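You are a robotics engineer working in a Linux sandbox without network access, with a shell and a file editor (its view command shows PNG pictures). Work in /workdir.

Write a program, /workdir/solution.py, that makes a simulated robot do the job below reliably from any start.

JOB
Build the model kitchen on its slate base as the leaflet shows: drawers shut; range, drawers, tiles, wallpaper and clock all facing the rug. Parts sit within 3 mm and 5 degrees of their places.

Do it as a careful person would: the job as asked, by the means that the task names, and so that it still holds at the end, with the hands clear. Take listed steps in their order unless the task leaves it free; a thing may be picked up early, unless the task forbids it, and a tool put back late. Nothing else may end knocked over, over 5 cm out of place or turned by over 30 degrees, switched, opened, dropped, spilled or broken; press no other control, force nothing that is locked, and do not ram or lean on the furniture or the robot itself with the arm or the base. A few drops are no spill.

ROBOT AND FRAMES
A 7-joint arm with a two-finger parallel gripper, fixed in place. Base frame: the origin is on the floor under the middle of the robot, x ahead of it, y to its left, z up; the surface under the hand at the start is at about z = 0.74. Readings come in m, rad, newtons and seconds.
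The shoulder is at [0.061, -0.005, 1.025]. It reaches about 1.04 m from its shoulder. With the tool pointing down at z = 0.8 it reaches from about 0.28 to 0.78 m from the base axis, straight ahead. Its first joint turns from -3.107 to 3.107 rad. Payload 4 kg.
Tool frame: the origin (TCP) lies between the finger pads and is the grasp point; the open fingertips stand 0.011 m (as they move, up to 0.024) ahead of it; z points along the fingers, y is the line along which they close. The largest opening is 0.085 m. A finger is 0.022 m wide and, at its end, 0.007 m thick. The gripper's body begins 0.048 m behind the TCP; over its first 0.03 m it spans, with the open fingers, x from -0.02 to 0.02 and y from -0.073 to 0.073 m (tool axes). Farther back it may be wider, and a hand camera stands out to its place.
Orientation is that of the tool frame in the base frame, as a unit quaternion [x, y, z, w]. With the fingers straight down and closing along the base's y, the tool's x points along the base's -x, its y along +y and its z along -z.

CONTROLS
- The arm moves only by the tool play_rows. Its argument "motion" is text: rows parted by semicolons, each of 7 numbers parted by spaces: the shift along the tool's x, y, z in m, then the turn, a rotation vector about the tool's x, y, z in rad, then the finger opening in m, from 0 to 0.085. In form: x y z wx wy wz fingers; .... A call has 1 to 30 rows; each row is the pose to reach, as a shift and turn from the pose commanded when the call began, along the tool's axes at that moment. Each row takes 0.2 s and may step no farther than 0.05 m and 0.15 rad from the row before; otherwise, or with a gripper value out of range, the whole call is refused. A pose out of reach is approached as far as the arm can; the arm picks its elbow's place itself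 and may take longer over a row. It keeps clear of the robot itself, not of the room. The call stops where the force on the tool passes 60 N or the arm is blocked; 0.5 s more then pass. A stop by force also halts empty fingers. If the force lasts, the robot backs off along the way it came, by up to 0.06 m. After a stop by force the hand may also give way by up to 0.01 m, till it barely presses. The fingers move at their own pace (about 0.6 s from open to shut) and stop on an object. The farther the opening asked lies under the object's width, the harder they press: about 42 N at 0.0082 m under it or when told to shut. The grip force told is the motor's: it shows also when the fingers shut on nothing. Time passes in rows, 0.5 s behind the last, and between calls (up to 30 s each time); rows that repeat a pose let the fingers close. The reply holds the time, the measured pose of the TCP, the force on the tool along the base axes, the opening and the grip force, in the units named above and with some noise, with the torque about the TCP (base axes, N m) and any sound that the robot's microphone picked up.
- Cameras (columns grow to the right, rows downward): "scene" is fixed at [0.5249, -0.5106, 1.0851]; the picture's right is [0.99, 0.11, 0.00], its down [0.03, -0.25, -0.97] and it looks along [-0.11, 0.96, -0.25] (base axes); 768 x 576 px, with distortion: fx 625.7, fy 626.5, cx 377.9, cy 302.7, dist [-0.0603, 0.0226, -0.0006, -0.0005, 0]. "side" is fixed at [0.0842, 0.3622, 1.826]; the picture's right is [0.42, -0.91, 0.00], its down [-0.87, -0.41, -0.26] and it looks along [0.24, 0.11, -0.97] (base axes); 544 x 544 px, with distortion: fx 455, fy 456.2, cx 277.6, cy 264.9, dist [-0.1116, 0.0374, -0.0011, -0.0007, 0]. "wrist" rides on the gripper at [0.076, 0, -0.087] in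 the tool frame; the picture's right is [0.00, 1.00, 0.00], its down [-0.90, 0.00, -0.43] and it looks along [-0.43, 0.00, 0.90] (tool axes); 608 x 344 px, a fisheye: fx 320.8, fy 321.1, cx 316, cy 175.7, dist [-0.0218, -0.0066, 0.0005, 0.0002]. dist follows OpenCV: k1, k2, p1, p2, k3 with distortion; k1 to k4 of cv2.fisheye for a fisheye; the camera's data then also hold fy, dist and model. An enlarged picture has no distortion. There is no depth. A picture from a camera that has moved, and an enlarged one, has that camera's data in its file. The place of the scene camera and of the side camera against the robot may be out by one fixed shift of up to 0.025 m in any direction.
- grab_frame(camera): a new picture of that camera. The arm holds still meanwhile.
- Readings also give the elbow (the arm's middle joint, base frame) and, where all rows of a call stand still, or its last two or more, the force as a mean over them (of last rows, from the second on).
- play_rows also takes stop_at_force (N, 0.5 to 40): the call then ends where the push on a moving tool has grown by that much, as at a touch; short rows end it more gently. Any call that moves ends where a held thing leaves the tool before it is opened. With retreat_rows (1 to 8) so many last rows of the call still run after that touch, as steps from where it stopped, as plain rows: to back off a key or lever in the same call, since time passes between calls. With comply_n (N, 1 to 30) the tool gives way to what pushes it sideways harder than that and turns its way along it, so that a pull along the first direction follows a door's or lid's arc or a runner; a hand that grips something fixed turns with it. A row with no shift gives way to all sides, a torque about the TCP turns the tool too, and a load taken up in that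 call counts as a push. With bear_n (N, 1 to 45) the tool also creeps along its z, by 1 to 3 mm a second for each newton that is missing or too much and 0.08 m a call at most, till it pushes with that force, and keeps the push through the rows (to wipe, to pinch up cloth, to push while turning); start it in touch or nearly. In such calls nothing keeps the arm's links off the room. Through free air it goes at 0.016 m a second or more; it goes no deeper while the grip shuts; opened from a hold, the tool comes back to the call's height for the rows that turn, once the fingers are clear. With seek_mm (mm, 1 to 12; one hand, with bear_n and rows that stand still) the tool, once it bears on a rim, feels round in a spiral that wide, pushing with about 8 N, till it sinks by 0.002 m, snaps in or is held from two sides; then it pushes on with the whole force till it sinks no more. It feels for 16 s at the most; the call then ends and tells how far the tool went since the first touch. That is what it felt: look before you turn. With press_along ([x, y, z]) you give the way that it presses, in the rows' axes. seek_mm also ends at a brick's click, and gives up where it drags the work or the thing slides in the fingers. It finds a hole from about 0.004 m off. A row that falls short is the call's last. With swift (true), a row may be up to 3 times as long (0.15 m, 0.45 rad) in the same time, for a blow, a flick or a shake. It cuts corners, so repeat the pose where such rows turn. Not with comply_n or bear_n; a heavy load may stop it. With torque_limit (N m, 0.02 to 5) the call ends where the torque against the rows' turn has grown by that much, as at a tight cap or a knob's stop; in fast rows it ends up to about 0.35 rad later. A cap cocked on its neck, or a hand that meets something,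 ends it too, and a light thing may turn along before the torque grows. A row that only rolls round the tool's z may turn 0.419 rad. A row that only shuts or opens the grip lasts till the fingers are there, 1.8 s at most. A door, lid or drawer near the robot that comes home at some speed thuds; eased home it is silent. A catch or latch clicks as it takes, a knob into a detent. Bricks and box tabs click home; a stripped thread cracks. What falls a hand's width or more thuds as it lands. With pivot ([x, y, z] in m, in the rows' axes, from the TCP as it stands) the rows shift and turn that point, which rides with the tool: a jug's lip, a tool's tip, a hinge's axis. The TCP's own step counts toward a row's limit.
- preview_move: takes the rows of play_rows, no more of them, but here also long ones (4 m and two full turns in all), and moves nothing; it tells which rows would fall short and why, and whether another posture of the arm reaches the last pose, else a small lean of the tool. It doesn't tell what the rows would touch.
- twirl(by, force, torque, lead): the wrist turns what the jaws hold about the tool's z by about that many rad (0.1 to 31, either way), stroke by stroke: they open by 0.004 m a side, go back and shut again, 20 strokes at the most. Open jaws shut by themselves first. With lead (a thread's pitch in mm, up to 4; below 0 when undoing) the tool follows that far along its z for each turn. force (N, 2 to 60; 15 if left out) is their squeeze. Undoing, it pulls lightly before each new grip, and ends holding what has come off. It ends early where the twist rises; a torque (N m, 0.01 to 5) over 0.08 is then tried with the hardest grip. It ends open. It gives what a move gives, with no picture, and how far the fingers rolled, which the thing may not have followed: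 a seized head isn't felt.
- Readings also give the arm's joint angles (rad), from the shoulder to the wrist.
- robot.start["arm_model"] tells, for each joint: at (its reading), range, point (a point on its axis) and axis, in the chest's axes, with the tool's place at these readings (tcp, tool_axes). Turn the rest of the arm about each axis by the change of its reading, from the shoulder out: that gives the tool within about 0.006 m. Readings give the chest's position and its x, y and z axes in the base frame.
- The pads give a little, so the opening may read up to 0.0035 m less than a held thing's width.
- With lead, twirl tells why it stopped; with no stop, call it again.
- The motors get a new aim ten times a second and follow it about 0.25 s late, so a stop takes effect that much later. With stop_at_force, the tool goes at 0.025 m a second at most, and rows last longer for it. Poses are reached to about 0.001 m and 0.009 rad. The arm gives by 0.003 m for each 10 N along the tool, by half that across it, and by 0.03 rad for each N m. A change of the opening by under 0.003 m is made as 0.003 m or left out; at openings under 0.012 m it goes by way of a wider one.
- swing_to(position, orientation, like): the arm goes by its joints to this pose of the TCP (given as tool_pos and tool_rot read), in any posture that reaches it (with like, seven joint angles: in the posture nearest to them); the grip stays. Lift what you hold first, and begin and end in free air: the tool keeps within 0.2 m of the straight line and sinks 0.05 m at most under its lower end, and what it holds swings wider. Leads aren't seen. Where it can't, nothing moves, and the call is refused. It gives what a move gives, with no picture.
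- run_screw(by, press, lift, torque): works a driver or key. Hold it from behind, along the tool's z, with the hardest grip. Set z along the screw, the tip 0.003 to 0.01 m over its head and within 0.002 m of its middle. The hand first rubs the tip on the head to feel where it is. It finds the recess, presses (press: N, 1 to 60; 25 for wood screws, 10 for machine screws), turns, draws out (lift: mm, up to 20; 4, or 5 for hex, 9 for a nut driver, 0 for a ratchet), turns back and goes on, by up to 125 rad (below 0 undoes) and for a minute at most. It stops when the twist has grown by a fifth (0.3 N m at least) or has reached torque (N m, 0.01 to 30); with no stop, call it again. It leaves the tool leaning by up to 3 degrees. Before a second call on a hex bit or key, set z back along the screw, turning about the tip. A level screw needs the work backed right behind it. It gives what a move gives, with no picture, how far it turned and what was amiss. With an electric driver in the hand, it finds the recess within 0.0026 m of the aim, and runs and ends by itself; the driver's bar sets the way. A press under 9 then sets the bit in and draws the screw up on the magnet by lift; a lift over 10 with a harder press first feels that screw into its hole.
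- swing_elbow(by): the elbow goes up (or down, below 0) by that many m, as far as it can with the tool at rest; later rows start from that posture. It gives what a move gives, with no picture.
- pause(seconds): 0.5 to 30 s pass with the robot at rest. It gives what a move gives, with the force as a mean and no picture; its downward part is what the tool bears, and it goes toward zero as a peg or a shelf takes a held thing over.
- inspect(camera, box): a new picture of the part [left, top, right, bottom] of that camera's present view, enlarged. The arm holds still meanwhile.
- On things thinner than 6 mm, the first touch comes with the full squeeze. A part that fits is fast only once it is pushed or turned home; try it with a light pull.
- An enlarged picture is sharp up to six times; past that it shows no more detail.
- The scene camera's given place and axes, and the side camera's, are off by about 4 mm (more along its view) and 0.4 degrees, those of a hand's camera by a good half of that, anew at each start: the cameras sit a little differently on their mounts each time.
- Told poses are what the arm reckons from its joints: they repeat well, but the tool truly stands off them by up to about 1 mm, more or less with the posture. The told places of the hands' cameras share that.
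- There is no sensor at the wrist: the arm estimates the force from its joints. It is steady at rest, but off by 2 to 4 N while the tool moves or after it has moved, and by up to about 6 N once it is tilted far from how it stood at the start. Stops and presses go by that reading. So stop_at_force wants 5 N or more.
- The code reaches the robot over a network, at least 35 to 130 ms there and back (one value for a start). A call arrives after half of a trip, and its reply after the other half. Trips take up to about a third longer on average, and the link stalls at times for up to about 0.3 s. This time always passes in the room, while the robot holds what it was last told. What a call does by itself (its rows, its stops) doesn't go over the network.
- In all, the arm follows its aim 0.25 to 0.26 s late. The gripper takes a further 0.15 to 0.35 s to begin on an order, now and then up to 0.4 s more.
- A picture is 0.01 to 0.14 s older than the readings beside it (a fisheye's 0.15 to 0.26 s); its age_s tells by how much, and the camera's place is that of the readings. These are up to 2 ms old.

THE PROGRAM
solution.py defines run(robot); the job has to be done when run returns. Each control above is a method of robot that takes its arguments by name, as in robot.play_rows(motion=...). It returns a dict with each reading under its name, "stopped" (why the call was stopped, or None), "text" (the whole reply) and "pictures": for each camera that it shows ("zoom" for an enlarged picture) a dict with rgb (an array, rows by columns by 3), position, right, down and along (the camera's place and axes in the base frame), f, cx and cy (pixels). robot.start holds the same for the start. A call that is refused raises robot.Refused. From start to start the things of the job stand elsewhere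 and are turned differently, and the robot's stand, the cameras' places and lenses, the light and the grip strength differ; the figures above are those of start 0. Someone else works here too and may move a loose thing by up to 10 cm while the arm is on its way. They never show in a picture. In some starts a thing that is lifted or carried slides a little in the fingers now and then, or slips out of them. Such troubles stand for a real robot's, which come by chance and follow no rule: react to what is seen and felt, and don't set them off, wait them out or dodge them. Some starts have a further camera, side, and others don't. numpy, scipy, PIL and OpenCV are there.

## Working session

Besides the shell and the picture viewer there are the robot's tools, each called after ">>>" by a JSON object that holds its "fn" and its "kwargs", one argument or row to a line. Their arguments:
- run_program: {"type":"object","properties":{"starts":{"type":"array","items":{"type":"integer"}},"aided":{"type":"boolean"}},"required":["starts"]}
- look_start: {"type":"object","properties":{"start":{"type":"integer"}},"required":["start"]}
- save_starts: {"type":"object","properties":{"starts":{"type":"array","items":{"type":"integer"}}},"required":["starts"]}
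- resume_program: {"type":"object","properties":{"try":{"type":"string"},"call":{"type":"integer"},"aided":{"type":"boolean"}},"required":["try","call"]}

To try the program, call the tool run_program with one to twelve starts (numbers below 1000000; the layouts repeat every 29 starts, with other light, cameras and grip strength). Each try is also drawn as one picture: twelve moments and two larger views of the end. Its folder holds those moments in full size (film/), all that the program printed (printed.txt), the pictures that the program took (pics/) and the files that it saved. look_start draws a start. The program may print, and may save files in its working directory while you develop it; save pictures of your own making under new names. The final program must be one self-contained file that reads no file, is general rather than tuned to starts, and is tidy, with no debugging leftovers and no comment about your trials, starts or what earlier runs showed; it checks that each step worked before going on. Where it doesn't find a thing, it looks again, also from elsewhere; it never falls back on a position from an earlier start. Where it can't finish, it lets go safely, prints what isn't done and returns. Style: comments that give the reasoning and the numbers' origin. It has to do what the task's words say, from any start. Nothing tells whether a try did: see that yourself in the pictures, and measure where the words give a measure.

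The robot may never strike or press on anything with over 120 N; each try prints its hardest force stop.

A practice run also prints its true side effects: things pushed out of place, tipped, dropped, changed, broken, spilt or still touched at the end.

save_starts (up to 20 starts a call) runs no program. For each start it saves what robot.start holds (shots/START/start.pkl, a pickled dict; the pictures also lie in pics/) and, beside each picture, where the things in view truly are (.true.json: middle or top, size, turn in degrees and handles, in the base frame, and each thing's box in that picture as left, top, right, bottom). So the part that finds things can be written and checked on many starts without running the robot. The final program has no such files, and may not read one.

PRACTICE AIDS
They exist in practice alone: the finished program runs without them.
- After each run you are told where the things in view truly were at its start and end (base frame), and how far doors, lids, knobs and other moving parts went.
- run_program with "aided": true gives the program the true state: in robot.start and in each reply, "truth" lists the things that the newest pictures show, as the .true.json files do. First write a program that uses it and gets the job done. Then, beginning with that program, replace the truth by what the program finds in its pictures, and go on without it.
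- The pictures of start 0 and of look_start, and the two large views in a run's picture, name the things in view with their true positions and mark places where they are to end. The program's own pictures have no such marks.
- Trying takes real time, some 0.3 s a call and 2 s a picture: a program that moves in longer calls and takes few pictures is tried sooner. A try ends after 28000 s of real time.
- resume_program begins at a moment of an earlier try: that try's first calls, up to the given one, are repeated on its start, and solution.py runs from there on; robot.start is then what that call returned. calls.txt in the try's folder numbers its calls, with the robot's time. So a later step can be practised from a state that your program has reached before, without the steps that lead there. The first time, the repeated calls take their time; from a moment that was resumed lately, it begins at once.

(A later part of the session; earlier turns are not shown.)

View /workdir/view/a.png

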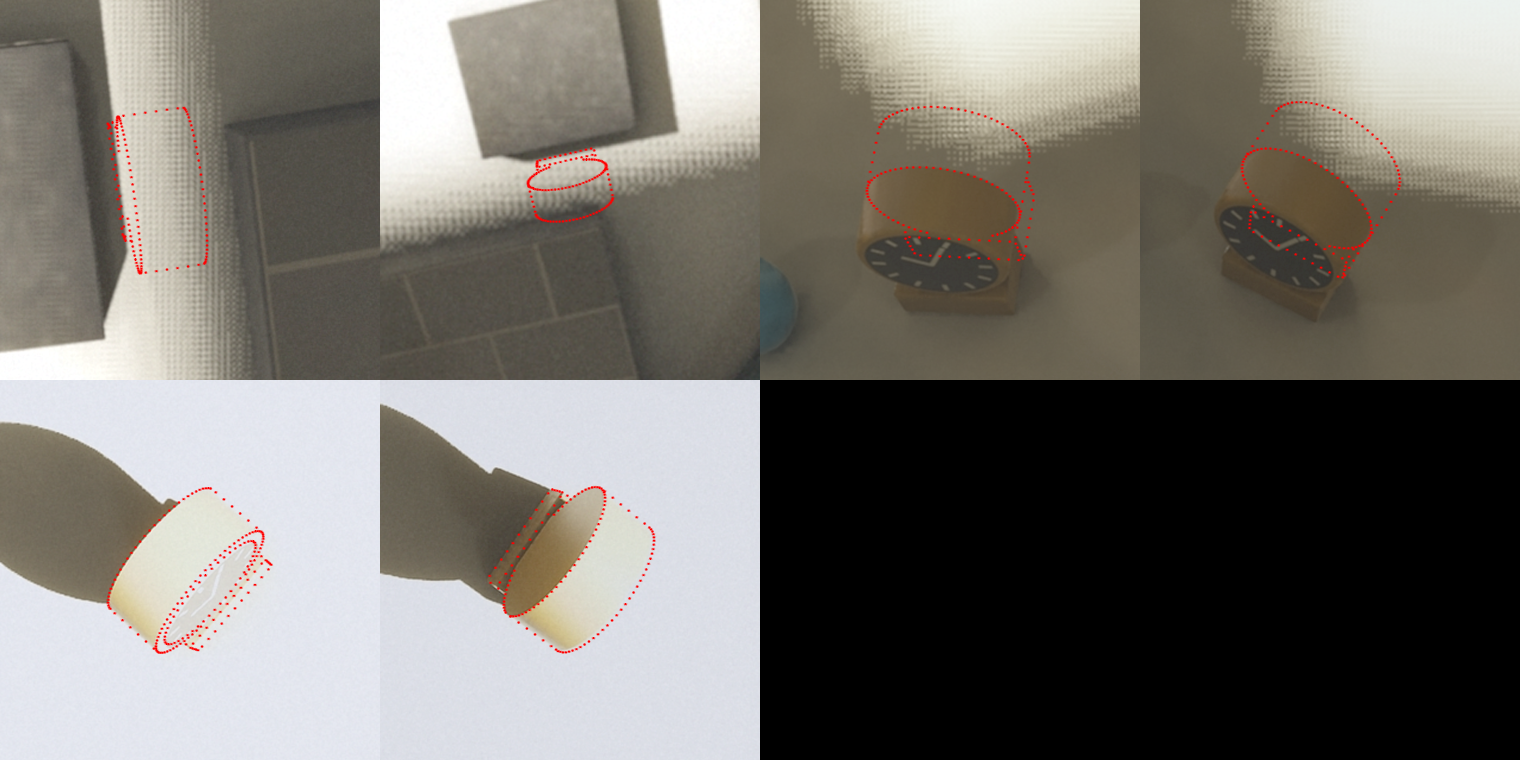

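```bash
cd /workdir; ls; wc -l src/*
```

```text
dev
pics
runs
shots
solution.py
src
src_045
src_046
src_047
src_048
src_050
src_051
start0
view
     8 src/0_head.txt
   183 src/a_geom.py
   185 src/b_arm.py
   323 src/c_view.py
   165 src/d_parts.py
   221 src/e_world.py
   145 src/f_find.py
   365 src/g_scout.py
   127 src/h_grasp.py
   367 src/i_hand.py
   211 src/j_build.py
   419 src/k_panel.py
   326 src/l_job.py
    15 src/m_run.py
  3060 total
[03:30] Run 045 (8 starts ALL run in parallel, 50 min; 2 cut off in take_stock - memory suspected, 3 GB). 8,11,2,3,13 complete; 6 failed (false 'mantel did not stay').
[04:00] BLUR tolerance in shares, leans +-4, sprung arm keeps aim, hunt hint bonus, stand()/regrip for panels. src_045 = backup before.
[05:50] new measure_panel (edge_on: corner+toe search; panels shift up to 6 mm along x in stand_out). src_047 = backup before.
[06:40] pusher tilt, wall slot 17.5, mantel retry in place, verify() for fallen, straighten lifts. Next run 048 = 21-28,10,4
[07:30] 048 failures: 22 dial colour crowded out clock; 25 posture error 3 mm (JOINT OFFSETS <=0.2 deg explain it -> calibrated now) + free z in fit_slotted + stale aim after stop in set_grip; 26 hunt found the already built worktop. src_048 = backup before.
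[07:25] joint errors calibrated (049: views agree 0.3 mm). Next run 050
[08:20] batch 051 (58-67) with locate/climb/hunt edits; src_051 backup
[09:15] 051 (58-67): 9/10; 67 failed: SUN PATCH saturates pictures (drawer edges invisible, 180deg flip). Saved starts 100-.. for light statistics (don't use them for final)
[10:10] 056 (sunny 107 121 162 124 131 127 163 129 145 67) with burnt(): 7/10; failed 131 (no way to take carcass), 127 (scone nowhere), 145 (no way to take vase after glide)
```

```bash
cd /workdir; cat src/g_scout.py
```

```text
# ---------------------------------------------------------------- moving about and taking stock

TALLEST = 1.015  # the leaflet's top is at 1.004
OVER_PARTS = TABLE + 0.09  # no loose part is higher than 77 mm
CARRY = TABLE + 0.008  # what slips out of the fingers should not fall far
SWAY = 0.03  # how much farther a part may stick out once it has swung between the pads
SURE, LIKELY, POSSIBLE = 0.66, 0.5, 0.33  # grades: parts get 0.55 to 0.9, bare table and shadows under 0.45
SEEN = 0.5  # share of its edges that must show of a thing; chance gives up to 0.45
FALLEN = 0.56, 0.53, 0.49  # the least grades of a fit in all six ways, as the search widens; chance gets 0.3 to 0.5
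LEANING_GAZES = [(0.22, *gaze) for gaze in ((0.2, -0.6, -2.4), (0.5, 0, -2.4), (0.2, -0.5, -1.2), (0.1, 0.4, -1.4), (0.55, 0, 0), (-0.25, 0, 0),
                                            (0.1, -0.4, 1.4), (0.2, 0.5, 1.2), (0.5, 0, 2.4), (0.2, 0.6, 2.4))]  # lean, side and roll
TOPS = BASE, RACK, CARCASS, WORKTOP, RANGE, MANTEL


def around(X, half, count=3):
    """A level square of points."""
    steps = np.linspace(-half, half, count)
    return X + np.array([(x, y, 0) for x in steps for y in steps])


class Scout:
    """Moves the hand through the free room, and finds out with its camera what stands where."""

    def __init__(self, robot):
        self.robot, self.arm, self.world = robot, Arm(robot), World()
        self.floor = TALLEST  # the hand stays above this between tasks
        self.held, self.hold = None, None  # the thing in the fingers and its pose in the tool frame
        self.width = 0.0  # of the held thing between the pads
        self.trace = None  # its edges as they were last seen; None once it may have swung out of that pose
        self.base, self.table_tones = None, None

    def holding(self):
        """Empty fingers go on to the opening that was asked for."""
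        return bool(self.held) and self.arm.opening > (self.arm.grip + self.width) / 2

    def load(self):
        openings = [self.arm.opening] if self.held or abs(self.arm.opening - self.arm.grip) < 3 * MM else [self.arm.opening, self.arm.grip]
        return [(hand(opening), np.eye(4)) for opening in openings] + ([(self.held.shape, self.hold)] if self.held else [])

    def load_at(self, T):
        return [(shape, T @ G) for shape, G in self.load()]

    def move(self, poses, **options):
        if not self.arm.follow(poses, **options):
            log("STOP", self.arm.reply["joint angles"], joints(poses[-1]), polar(poses[-1]), apart(poses[-1], self.arm.tool))  # DEV
            raise Trouble(f"the arm stopped ({self.arm.stop})")

    def climb(self, height):
        """Goes straight up by that much, or as far as the arm reaches without getting nearer to things."""
        room = self.world.clearance(self.load_at(self.arm.aim), 3 * MM) - MM
        way = [moved(self.arm.aim, EZ * rise) for rise in np.arange(0.01, height + MM, 0.01)]
        way = itertools.takewhile(lambda T: joints(T) is not None and self.world.clearance(self.load_at(T), 3 * MM) > room, way)
        self.arm.follow(list(way)[-1:])

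    def go(self, goal):
        """Takes the hand to that pose through free room; what it holds stays low where it can."""
        _, q2, q3, q4, q5, q6, _ = self.arm.reply["joint angles"]
        if not self.held and (min(q2, q4, q6) < 0 or abs(q3) > 1 or abs(q5) > 1.7):
            log("UNFOLD", self.arm.reply["joint angles"])  # DEV
            self.unfold(polar(self.arm.aim)[0])
        # A part may slide on the way, and turn by 8 degrees.
        sway = 0 if self.trace else SWAY
        way = self.held and self.world.low_route(self.arm.aim, goal, self.load(), CARRY + sway,
                                                 LOW_MARGIN + sway + 0.13 * min(self.held.shape.radius, 0.1))
        log("  low way", way and (len(way), round(max(T[2, 3] for T in way) - goal[2, 3], 3))) if self.held else None  # DEV
        way = way or sum(self.world.route(self.arm.aim, goal, self.load(), self.floor), [])
        for stretch in np.array_split(way, 1 + len(way) // 9):
            self.move(stretch)
            self.raise_elbow()

    def raise_elbow(self):
        """The arm lets its elbow drift sideways, which costs reach."""
        if abs(self.arm.reply["joint angles"][2]) > 0.35:
            self.arm.note(self.robot.swing_elbow(by=0.2))

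    def look(self, points, far, towards=EZ, half=1.0, but=()):
        self.go(self.world.viewpoint(points, far, towards, self.arm.aim, self.floor, but))
        return self.arm.picture(points.mean(0), half)

    def looks(self, wishes):
        """Takes those of the looks that the arm can get to."""
        views = []
        for wish in wishes:
            for _ in range(2):
                try:
                    views.append(self.look(*wish))
                    break
                except Trouble as trouble:
                    log("look skipped:", trouble)  # DEV
                    if not self.arm.stop:
                        break
                    self.unfold(polar(self.arm.aim)[0])
        return views

    def unfold(self, bearing):
        """Lifts the hand and brings the arm into the posture that joints() plans with."""
        T = from_polar([min(bearing, MAST - 0.25), 0.48, 1.1, 0, -0.3, 0])
        self.arm.follow([moved(self.arm.aim, EZ * max(TALLEST + 0.04 - self.arm.aim[2, 3], 0))])
        for _ in range(4):
            try:
                self.arm.note(self.robot.swing_to(position=T[:3, 3].tolist(), like=joints(T).tolist(),
                                                  orientation=Rotation.from_matrix(T[:3, :3]).as_quat().tolist()))
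                self.arm.aim, self.arm.stop = self.arm.bend @ moved(T, self.arm.offset), None
                return
            except self.robot.Refused:  # it is too near the robot's body to swing, so it goes part of the way by rows
                log("  swing refused")  # DEV
                self.arm.follow([between(self.arm.aim, T, 0.4)])
        raise Trouble("the arm cannot unfold")

    def find_base(self):
        """Looks for the base where the fixed camera is aimed, then ever farther to both sides."""
        scene = self.robot.start["pictures"]["scene"]
        bearing = polar(pose(scene["position"] + scene["along"] * (TABLE - scene["position"][2]) / scene["along"][2]))[0]
        self.world.add(STAND, pose(scene["position"]))
        self.unfold(bearing)
        for offset in (0, 1.1, -1.1):
            middle = np.clip(bearing + offset, -2.4, 2.4)
            spots = [from_polar([middle + aside, 0.53, TABLE, 0, 0, 0]) for aside in (-0.45, 0, 0.45)]
            views = self.looks((around(T[:3, 3], 0.1), 0.4, EZ + 0.3 * T[:3, 0]) for T in spots)
            chart = Chart(views, flat(*SHOULDER[:2], TABLE, middle) @ flat(0.15, -0.6, 0), (0.7, 1.2), cell=2.5 * MM)
            for _, place in chart.candidates(BASE.shape, BASE.upright, 2 * np.pi, 0)[:2]:
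                # The camera's mount is not known yet, so one view is fitted on its own, in all six ways.
                poses = [place @ spin(EZ * way) @ BASE.upright for way in (0, np.pi)]
                view = best_views(BASE.shape, poses[0], views, (), 1)
                T, share, _ = max((refine(BASE.shape, T, view, (6, 5, 4, 3, 2, 1.5, 1.5), (0.01,) * 3 + (0.02, 0.02, 0.05)) for T in poses),
                                  key=lambda fit: fit.share)
                if share > 0.5:
                    return flat(*T[:2, 3], TABLE + BASE_HEIGHT, yaw_of(T)), views
        raise Trouble("the base was not found")

    def calibrate(self, B, views, gazes):
        """Adds views of the base from all sides, and works out from them where the camera truly is in any posture."""
        for far, lean, side, roll in gazes:
            R = from_polar([polar(B)[0], 0, 0, side, -lean, roll])[:3, :3]
            T = pose(B[:3, 3] - R @ (CAMERA[:3, 3] + far * SIGHT), R)
            T = moved(T, EZ * max(self.floor + 0.015 - T[2, 3], 0))
            if joints(T) is not None and self.world.clearance([(hand(WIDE_OPEN), T)], 0.02) > CRUISE_MARGIN:
                self.go(T)
                views.append(self.arm.picture(B[:3, 3], 0.16))
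        self.arm.mount[:], errors, B, agreed = calibrate(BASE.shape, B, views, self.arm.errors)
        self.arm.errors += errors
        self.arm.pause()
        for view in views:
            view.correct(bend(view.twists, errors))
        log("calibrated", agreed, self.arm.mount[:3, 3] / MM, turn_of(self.arm.mount) / DEG, self.arm.errors / DEG, B[:3, 3] / MM, yaw_of(B) / DEG)  # DEV
        if agreed < 4:
            raise Trouble("the views of the base do not agree")
        return B

    def fence(self, name, inward, offset):
        self.world.fences[name] = self.base.T[:3, :3] @ inward, apply(self.base.T, -np.multiply(inward, offset))

    def take_stock(self):
        """Finds the tall things from high up, looks behind them, and then finds the loose parts."""
        B, views = self.find_base()
        self.base = self.world.add(BASE, self.calibrate(B, views, [(0.35, 0, 0, roll) for roll in (1.3, 2.6, -1.3, -2.6)]))
        B = pose((*self.base.T[:2, 3], TABLE), self.base.T[:3, :3])
        # The kit lies within half a metre of the base; the room beyond that is never looked at.
        self.fence("left", EX, 0.59)
        self.fence("right", -EX, 0.59)
        self.fence("back", -EY, 0.3)
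        area = B @ flat(-0.6, -0.21, 0), (1.14, 0.62)
        row = (-0.45, -0.27, -0.09, 0.09, 0.27, 0.43)
        spots = [(x, -0.04, 0) for x in row] + [(x, 0.2, 0) for x in row[::-1]] + [(x, 0.22, 0.1) for x in (-0.3, -0.05, 0.25)]
        views += self.looks((around(apply(B, spot), 0.08), 0.36, EZ - 8 * spot[2] * B[:3, 1]) for spot in spots)
        chart = Chart(views, *area, self.world.bodies(), 2 * MM)
        self.table_tones = np.median(chart.tones[chart.seen], 0)
        rack = self.find_tall(FULL_RACK, views, area)
        for part, T in {RACK: np.eye(4), **IN_RACK}.items():
            self.world.add(part, rack @ T)
        leaflet = self.world.add(LEAFLET, self.find_tall(LEAFLET, views, area))
        # Its foot stands on the table, so the room's wall is no nearer than that.
        self.fence("back", -EY, apply(inv(B) @ leaflet.T, leaflet.shape.corners)[:, 1].max())
        self.floor = OVER_PARTS
        # Only views from another distance tell a shift of the camera from a tilt, and only a leaning hand shows the wrist's errors.
        self.base.T = self.calibrate(self.base.T, views, [(0.19, 0, 0, roll) for roll in (0, 1.4, 2.8, -1.4, -2.8)] + LEANING_GAZES)
        views += self.look_behind(views, apply(B, [(x, y, 0.01) for x in np.arange(-0.48, 0.43, 0.02) for y in np.arange(-0.16, 0.39, 0.02)]))
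        self.arm.tag = "examine"  # DEV
        self.find(STOCK, Chart(views, *area, self.world.bodies()))
        for _ in range(2):
            if any(self.missing(kind) > 0 for kind in PINCHES):
                self.search_table(STOCK)
        # What things stand on is table, and a table is convex.
        feet = np.vstack([apply(T, shape.corners) for shape, T in self.world.bodies(*self.world.all(STAND))])
        self.world.table = ConvexHull(feet[feet[:, 2] < TABLE + 0.01, :2]).equations

    def find_tall(self, kind, views, area):
        """The pose of the rack or the leaflet; chance gets grades of up to 0.34. While there is doubt, further views are added."""
        bodies, (corner, size) = self.world.bodies(), area
        for enough in (0.42, 0.38, 0.34):
            found = sightings(kind, Chart(views, *area, bodies, 2 * MM), self.table_tones, bodies, 8, facing=SHOULDER)
            log(kind.name, [(round(g, 2), apply(inv(self.base.T), T[:3, 3])[:2] / MM) for g, T in found[:4]])  # DEV
            if found and found[0][0] > enough:
                return found[0][1]
            spots = [apply(T, kind.shape.middle + EX * kind.shape.hi[0] * s) for _, T in found[:1] for s in (-0.8, 0, 0.8)]
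            spots += [apply(corner, (*self.world.random.uniform(0.2, 0.8, 2) * size, 0.05)) for _ in range(2)]
            views += self.looks((around(X, 0.08), 0.3, EZ - self.world.random.uniform(0.4, 1.2) * corner[:3, 1]) for X in spots)
        raise Trouble(f"the {kind.name} was not found")

    def look_behind(self, views, points):
        """Further views of those points that fewer than two views show."""
        bodies, more = self.world.bodies(), []
        points = np.array([X for X in points if not misplaced(VASE.shape, pose(X), bodies)])
        shown = sum(view.shows(points, bodies, 20) & (np.linalg.norm(points - view.eye, axis=1) < 0.55) for view in views)
        for _ in range(6):
            missed = points[shown < 2]
            near = np.linalg.norm(missed[:, None] - missed, axis=2) < 0.09
            if not len(missed) or near.sum(1).max() < 6:
                break
            patch = missed[near[near.sum(1).argmax()]]
            aside = unit(self.world.random.normal(size=3))
            for view in self.looks([(patch, 0.28, EZ + 0.3 * aside)]):
                more.append(view)
                shown = shown + view.shows(points, bodies, 20)
            shown = shown + 0.5 * (np.linalg.norm(points - patch.mean(0), axis=1) < 0.09)  # gives up on what stays hidden
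        return more

    def comb(self, corner, size):
        """Fresh views of an area from close by, each from a side of its own."""
        xs, ys = (np.linspace(0, s, 2 * int(np.ceil(s / 0.17)) + 1)[1::2] for s in size)
        spots = [apply(corner, (x, y, 0.01)) for k, y in enumerate(ys) for x in xs[::1 - 2 * (k % 2)]]
        spots = [X for X in spots if not misplaced(VASE.shape, pose(X), [thing.body for thing in self.world.all(LEAFLET)])] or spots
        spots *= 3 if len(spots) == 1 else 1
        sides = [turn(EZ * a) @ EX for a in self.world.random.uniform(0, 7) + 2.2 * np.arange(len(spots))]
        return self.looks((around(X, 0.07), 0.26, EZ + 0.3 * side) for X, side in zip(spots, sides))

    def chart(self, views, corner, size, level=TABLE):
        taller = [(shape, T) for shape, T in self.world.bodies() if level == TABLE or apply(T, shape.corners)[:, 2].max() > level + 8 * MM]
        return Chart(views, corner @ flat(-0.03, -0.03, level - TABLE), np.add(size, 0.06), taller, 1.2 * MM)

    def whole_table(self):
        return self.base.T @ flat(-0.52, -0.19, -BASE_HEIGHT), (0.96, 0.58)

    def missing(self, kind):
        return STOCK.get(kind, 1) - len(self.world.all(kind))

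    def search_table(self, kinds):
        self.find(kinds, self.chart(self.comb(*self.whole_table()), *self.whole_table()), 10)

    def find(self, kinds, chart, spare=4):
        """Adds what is missing of these kinds to the world, after a closer look where there is doubt."""
        for kind in kinds:
            if self.missing(kind) <= 0:
                continue
            for grade, T in sightings(kind, chart, self.table_tones, self.world.bodies(), self.missing(kind) + spare):
                if self.missing(kind) <= 0 or grade < POSSIBLE or misplaced(kind.shape, T, self.world.bodies()):
                    continue
                first = grade  # DEV
                seen = kind
                if kind in (NUT, HINGE):
                    if grade < 0.45:
                        continue
                elif grade < SURE or kind is LID:
                    grade, seen, T = self.examine(kind, T)
                log(f"{kind.name} {first:.2f} -> {seen.name} {grade:.2f}", apply(inv(self.base.T), T[:3, 3])[:2] / MM)  # DEV
                if grade > LIKELY or seen in (NUT, HINGE) and grade > 0.4:
                    self.world.add(seen, T)

    def examine(self, kind, T):
        """Looks at a doubtful find from close by; returns the grade, kind and pose that suit it best."""
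        X, radius, bodies = apply(T, kind.shape.middle), kind.shape.radius, self.world.bodies()
        aside = np.cross(EZ, unit(X - SHOULDER))
        views = self.looks((around(X, radius / 2), 0.2 + radius, EZ + side * aside, radius + 0.04) for side in (-0.3, 0.3))
        chart = Chart(views, pose((*(X[:2] - radius - 0.025), TABLE)), (2 * radius + 0.05,) * 2, bodies, MM)
        rivals = [rival for rival in STOCK if self.missing(rival) > 0 and 0.6 < rival.shape.radius / radius < 1.6]
        found = [(grade, rival, U) for rival in rivals for grade, U in sightings(rival, chart, self.table_tones, bodies, 2)]
        return max(found, key=lambda find: find[0], default=(0, kind, T))

    def hunt(self, thing, views, corner, size, ruled_out):
        """The grade and pose of a fallen thing in the views: on any of its sides, on the table or on something under where it was."""
        kind, shape, bodies, middle = thing.kind, thing.shape, self.world.bodies(), apply(corner, (*np.divide(size, 2), 0))
        tops = [apply(other.T, other.shape.solids[0])[:, 2].max() for other in self.world.things
                if other.kind in TOPS and np.linalg.norm(other.centre - middle) < other.shape.radius + np.linalg.norm(size) / 2]
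        found, best = [(LIKELY, thing.T)], (0, None)
        for level in [TABLE, *{round(top / LAYER): top for top in tops if top < thing.centre[2] + 0.01}.values()]:
            chart, busy = self.chart(views, corner, size, level), 0.06 * (level > TABLE)  # chance finds more among the model's edges
            found += [(grade - busy, T) for rest in kind.rests for grade, T in sightings(kind, chart, self.table_tones, bodies, 3, rest)]
            below = moved(thing.T, EZ * (level - lowest([thing.body])))
            found += [(0.42, below)] * (not misplaced(shape, below, bodies, 0.4))
        # Most things come to rest within a few centimetres of where they fell.
        found = [(grade + max(0.08 - np.linalg.norm((X - thing.centre)[:2]), 0), X, T) for grade, T in found for X in [apply(T, kind.core)]]
        found.sort(key=lambda find: -find[0])
        for _ in range(5):
            found = [find for find in found if all(np.linalg.norm(find[1] - X) > 0.012 for X in ruled_out)]
            if not found or found[0][0] < 0.8 * POSSIBLE or best[0] > SURE:
                break
            ruled_out.append(found[0][1])
            first = len(SAVED)  # DEV
            grade, T = self.verify(kind, [T for _, X, T in found if np.linalg.norm(X - ruled_out[-1]) < shape.radius][:5])
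            # A fit just where the thing was last thought to be is hardly chance.
            grade += 0.1 * (np.linalg.norm(apply(T, shape.middle) - thing.centre) < 3 * MM and T[2, :3] @ thing.T[2, :3] > 0.99)
            log(f"hunt#{first} {kind.name} {found[0][0]:.2f} -> {grade:.2f}", apply(inv(self.base.T) @ T, shape.middle) / MM, "up", T[2, :3])  # DEV
            for entry in SAVED[first:]:  # DEV
                entry["fits"] = [(kind.name, T)]  # DEV
            best = max(best, (grade, T), key=lambda entry: entry[0])
        return best

    def verify(self, kind, seeds):
        """Looks at a fallen thing from three sides; returns the grade and pose that suit it best."""
        shape, bodies, turned = kind.shape, self.world.bodies(), self.world.random.uniform(0, 7)

        def from_sides(T, sides):
            return self.looks((around(apply(T, kind.core), shape.radius / 2), 0.15 + shape.radius, EZ + 0.45 * turn(EZ * (turned + side)) @ EX,
                               shape.radius + 0.03) for side in sides)

        grade, T = settle(kind, seeds, from_sides(seeds[0], (0, 2.1, 4.2)), self.table_tones, bodies)
        # Among so many poses one fits fairly by chance, but it would not fit further pictures too.
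        views = from_sides(T, (5.25, 3.15, 1.05)) if 0.42 < grade < SURE else []
        if views:
            log(f"  doubt {grade:.2f}")  # DEV
            fit = refine(shape, T, views, (2, 1.2, 0.8, 0.6), (MM,) * 3 + (0.03, 0.03, 0.03 * (kind.turns != ROUND)), bodies, blur=BLUR)
            grade = fit.share - off_colour(kind, T, views, self.table_tones, bodies)
        return grade, T

    def find_again(self, thing, fallen):
        """Finds a part that has got away: round where it was last, farther off, then all over the table."""
        kind, X, ruled_out, best = thing.kind, thing.centre, [], (0, None)
        wanted = self.missing(kind) - 1
        halves = [0.06 + kind.shape.radius, 0.14 + kind.shape.radius][1 - fallen:]
        areas = [(pose((X[0] - half, X[1] - half, TABLE)), (2 * half, 2 * half)) for half in halves] + [self.whole_table()]
        for area, enough in zip(areas, FALLEN[-len(areas):]):
            views = self.comb(*area)
            if not fallen and kind in STOCK:
                self.find([kind], self.chart(views, *area))
            if self.missing(kind) > wanted:
                best = max(best, self.hunt(thing, views, *area, ruled_out), key=lambda entry: entry[0])
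                if best[0] > enough:
                    self.world.add(kind, best[1])
            if self.missing(kind) <= wanted:
                self.world.all(kind)[-1].doubtful = True
                return
        raise Trouble(f"the {kind.name} is nowhere to be seen")

    def find_group(self, things):
        """Finds again things that have been moved as one, on the table; the first carries the others."""
        first, X = things[0], things[0].centre
        solids = [apply(inv(first.T) @ thing.T, solid) / MM for thing in things if thing.kind is not DRAWER for solid in thing.shape.solids]
        kind = Kind("group", Shape(solids, first.shape.paint, 6), (BASE if first.kind is BASE else FULL_RACK).colours)
        area, others = (pose((X[0] - 0.27, X[1] - 0.27, TABLE)), (0.54, 0.54)), self.world.bodies(*things)
        self.floor = TALLEST
        try:
            views = self.looks((around(X + shift, 0.08), 0.36, EZ, 1.0, things) for shift in around(np.zeros(3), 0.1, 2))
        finally:
            self.floor = OVER_PARTS
        found = sightings(kind, Chart(views, *area, others, 2 * MM), self.table_tones, others, 4, facing=SHOULDER)
        seeds = [T @ spin(EZ * yaw * DEG) for T in [first.T] + [T for _, T in found] for yaw in (0, 7, -7)]
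        fit = max((self.locate(things, views, T) for T in seeds), key=lambda fit: fit.share)
        log("group", first.kind.name, [round(g, 2) for g, T in found], round(fit.share, 2), (fit.T - first.T)[:3, 3] / MM)  # DEV
        if fit.share < SEEN:
            raise Trouble(f"the {first.kind.name} is nowhere to be seen")
        D = fit.T @ inv(first.T)
        for thing in things:
            thing.T = D @ thing.T

    def locate(self, things, views, T):
        """Fits the first thing from about that pose. Being long, it fits half as well when shifted along itself, so its ends are searched for."""
        first, fits = things[0], []
        for reaches in ((9, 7, 5, 4, 3, 2, 1.5), (4, 3, 2, 1.5, 1.5)):
            others = self.world.supposing(things[1:], T @ inv(first.T)).bodies(first)
            fits.append(refine(first.shape, T, views, reaches, level_slack(T, 8 * MM, 0.08), others, blur=BLUR))
            shifts = np.outer(spaced(0.06, 2 * MM), fits[0].T[:3, 0])
            T = moved(fits[0].T, shifts[search(first.shape, [fits[0].T], shifts, views, 2 * MM, others).argmax()])
        return max(fits, key=lambda fit: fit.share)
```

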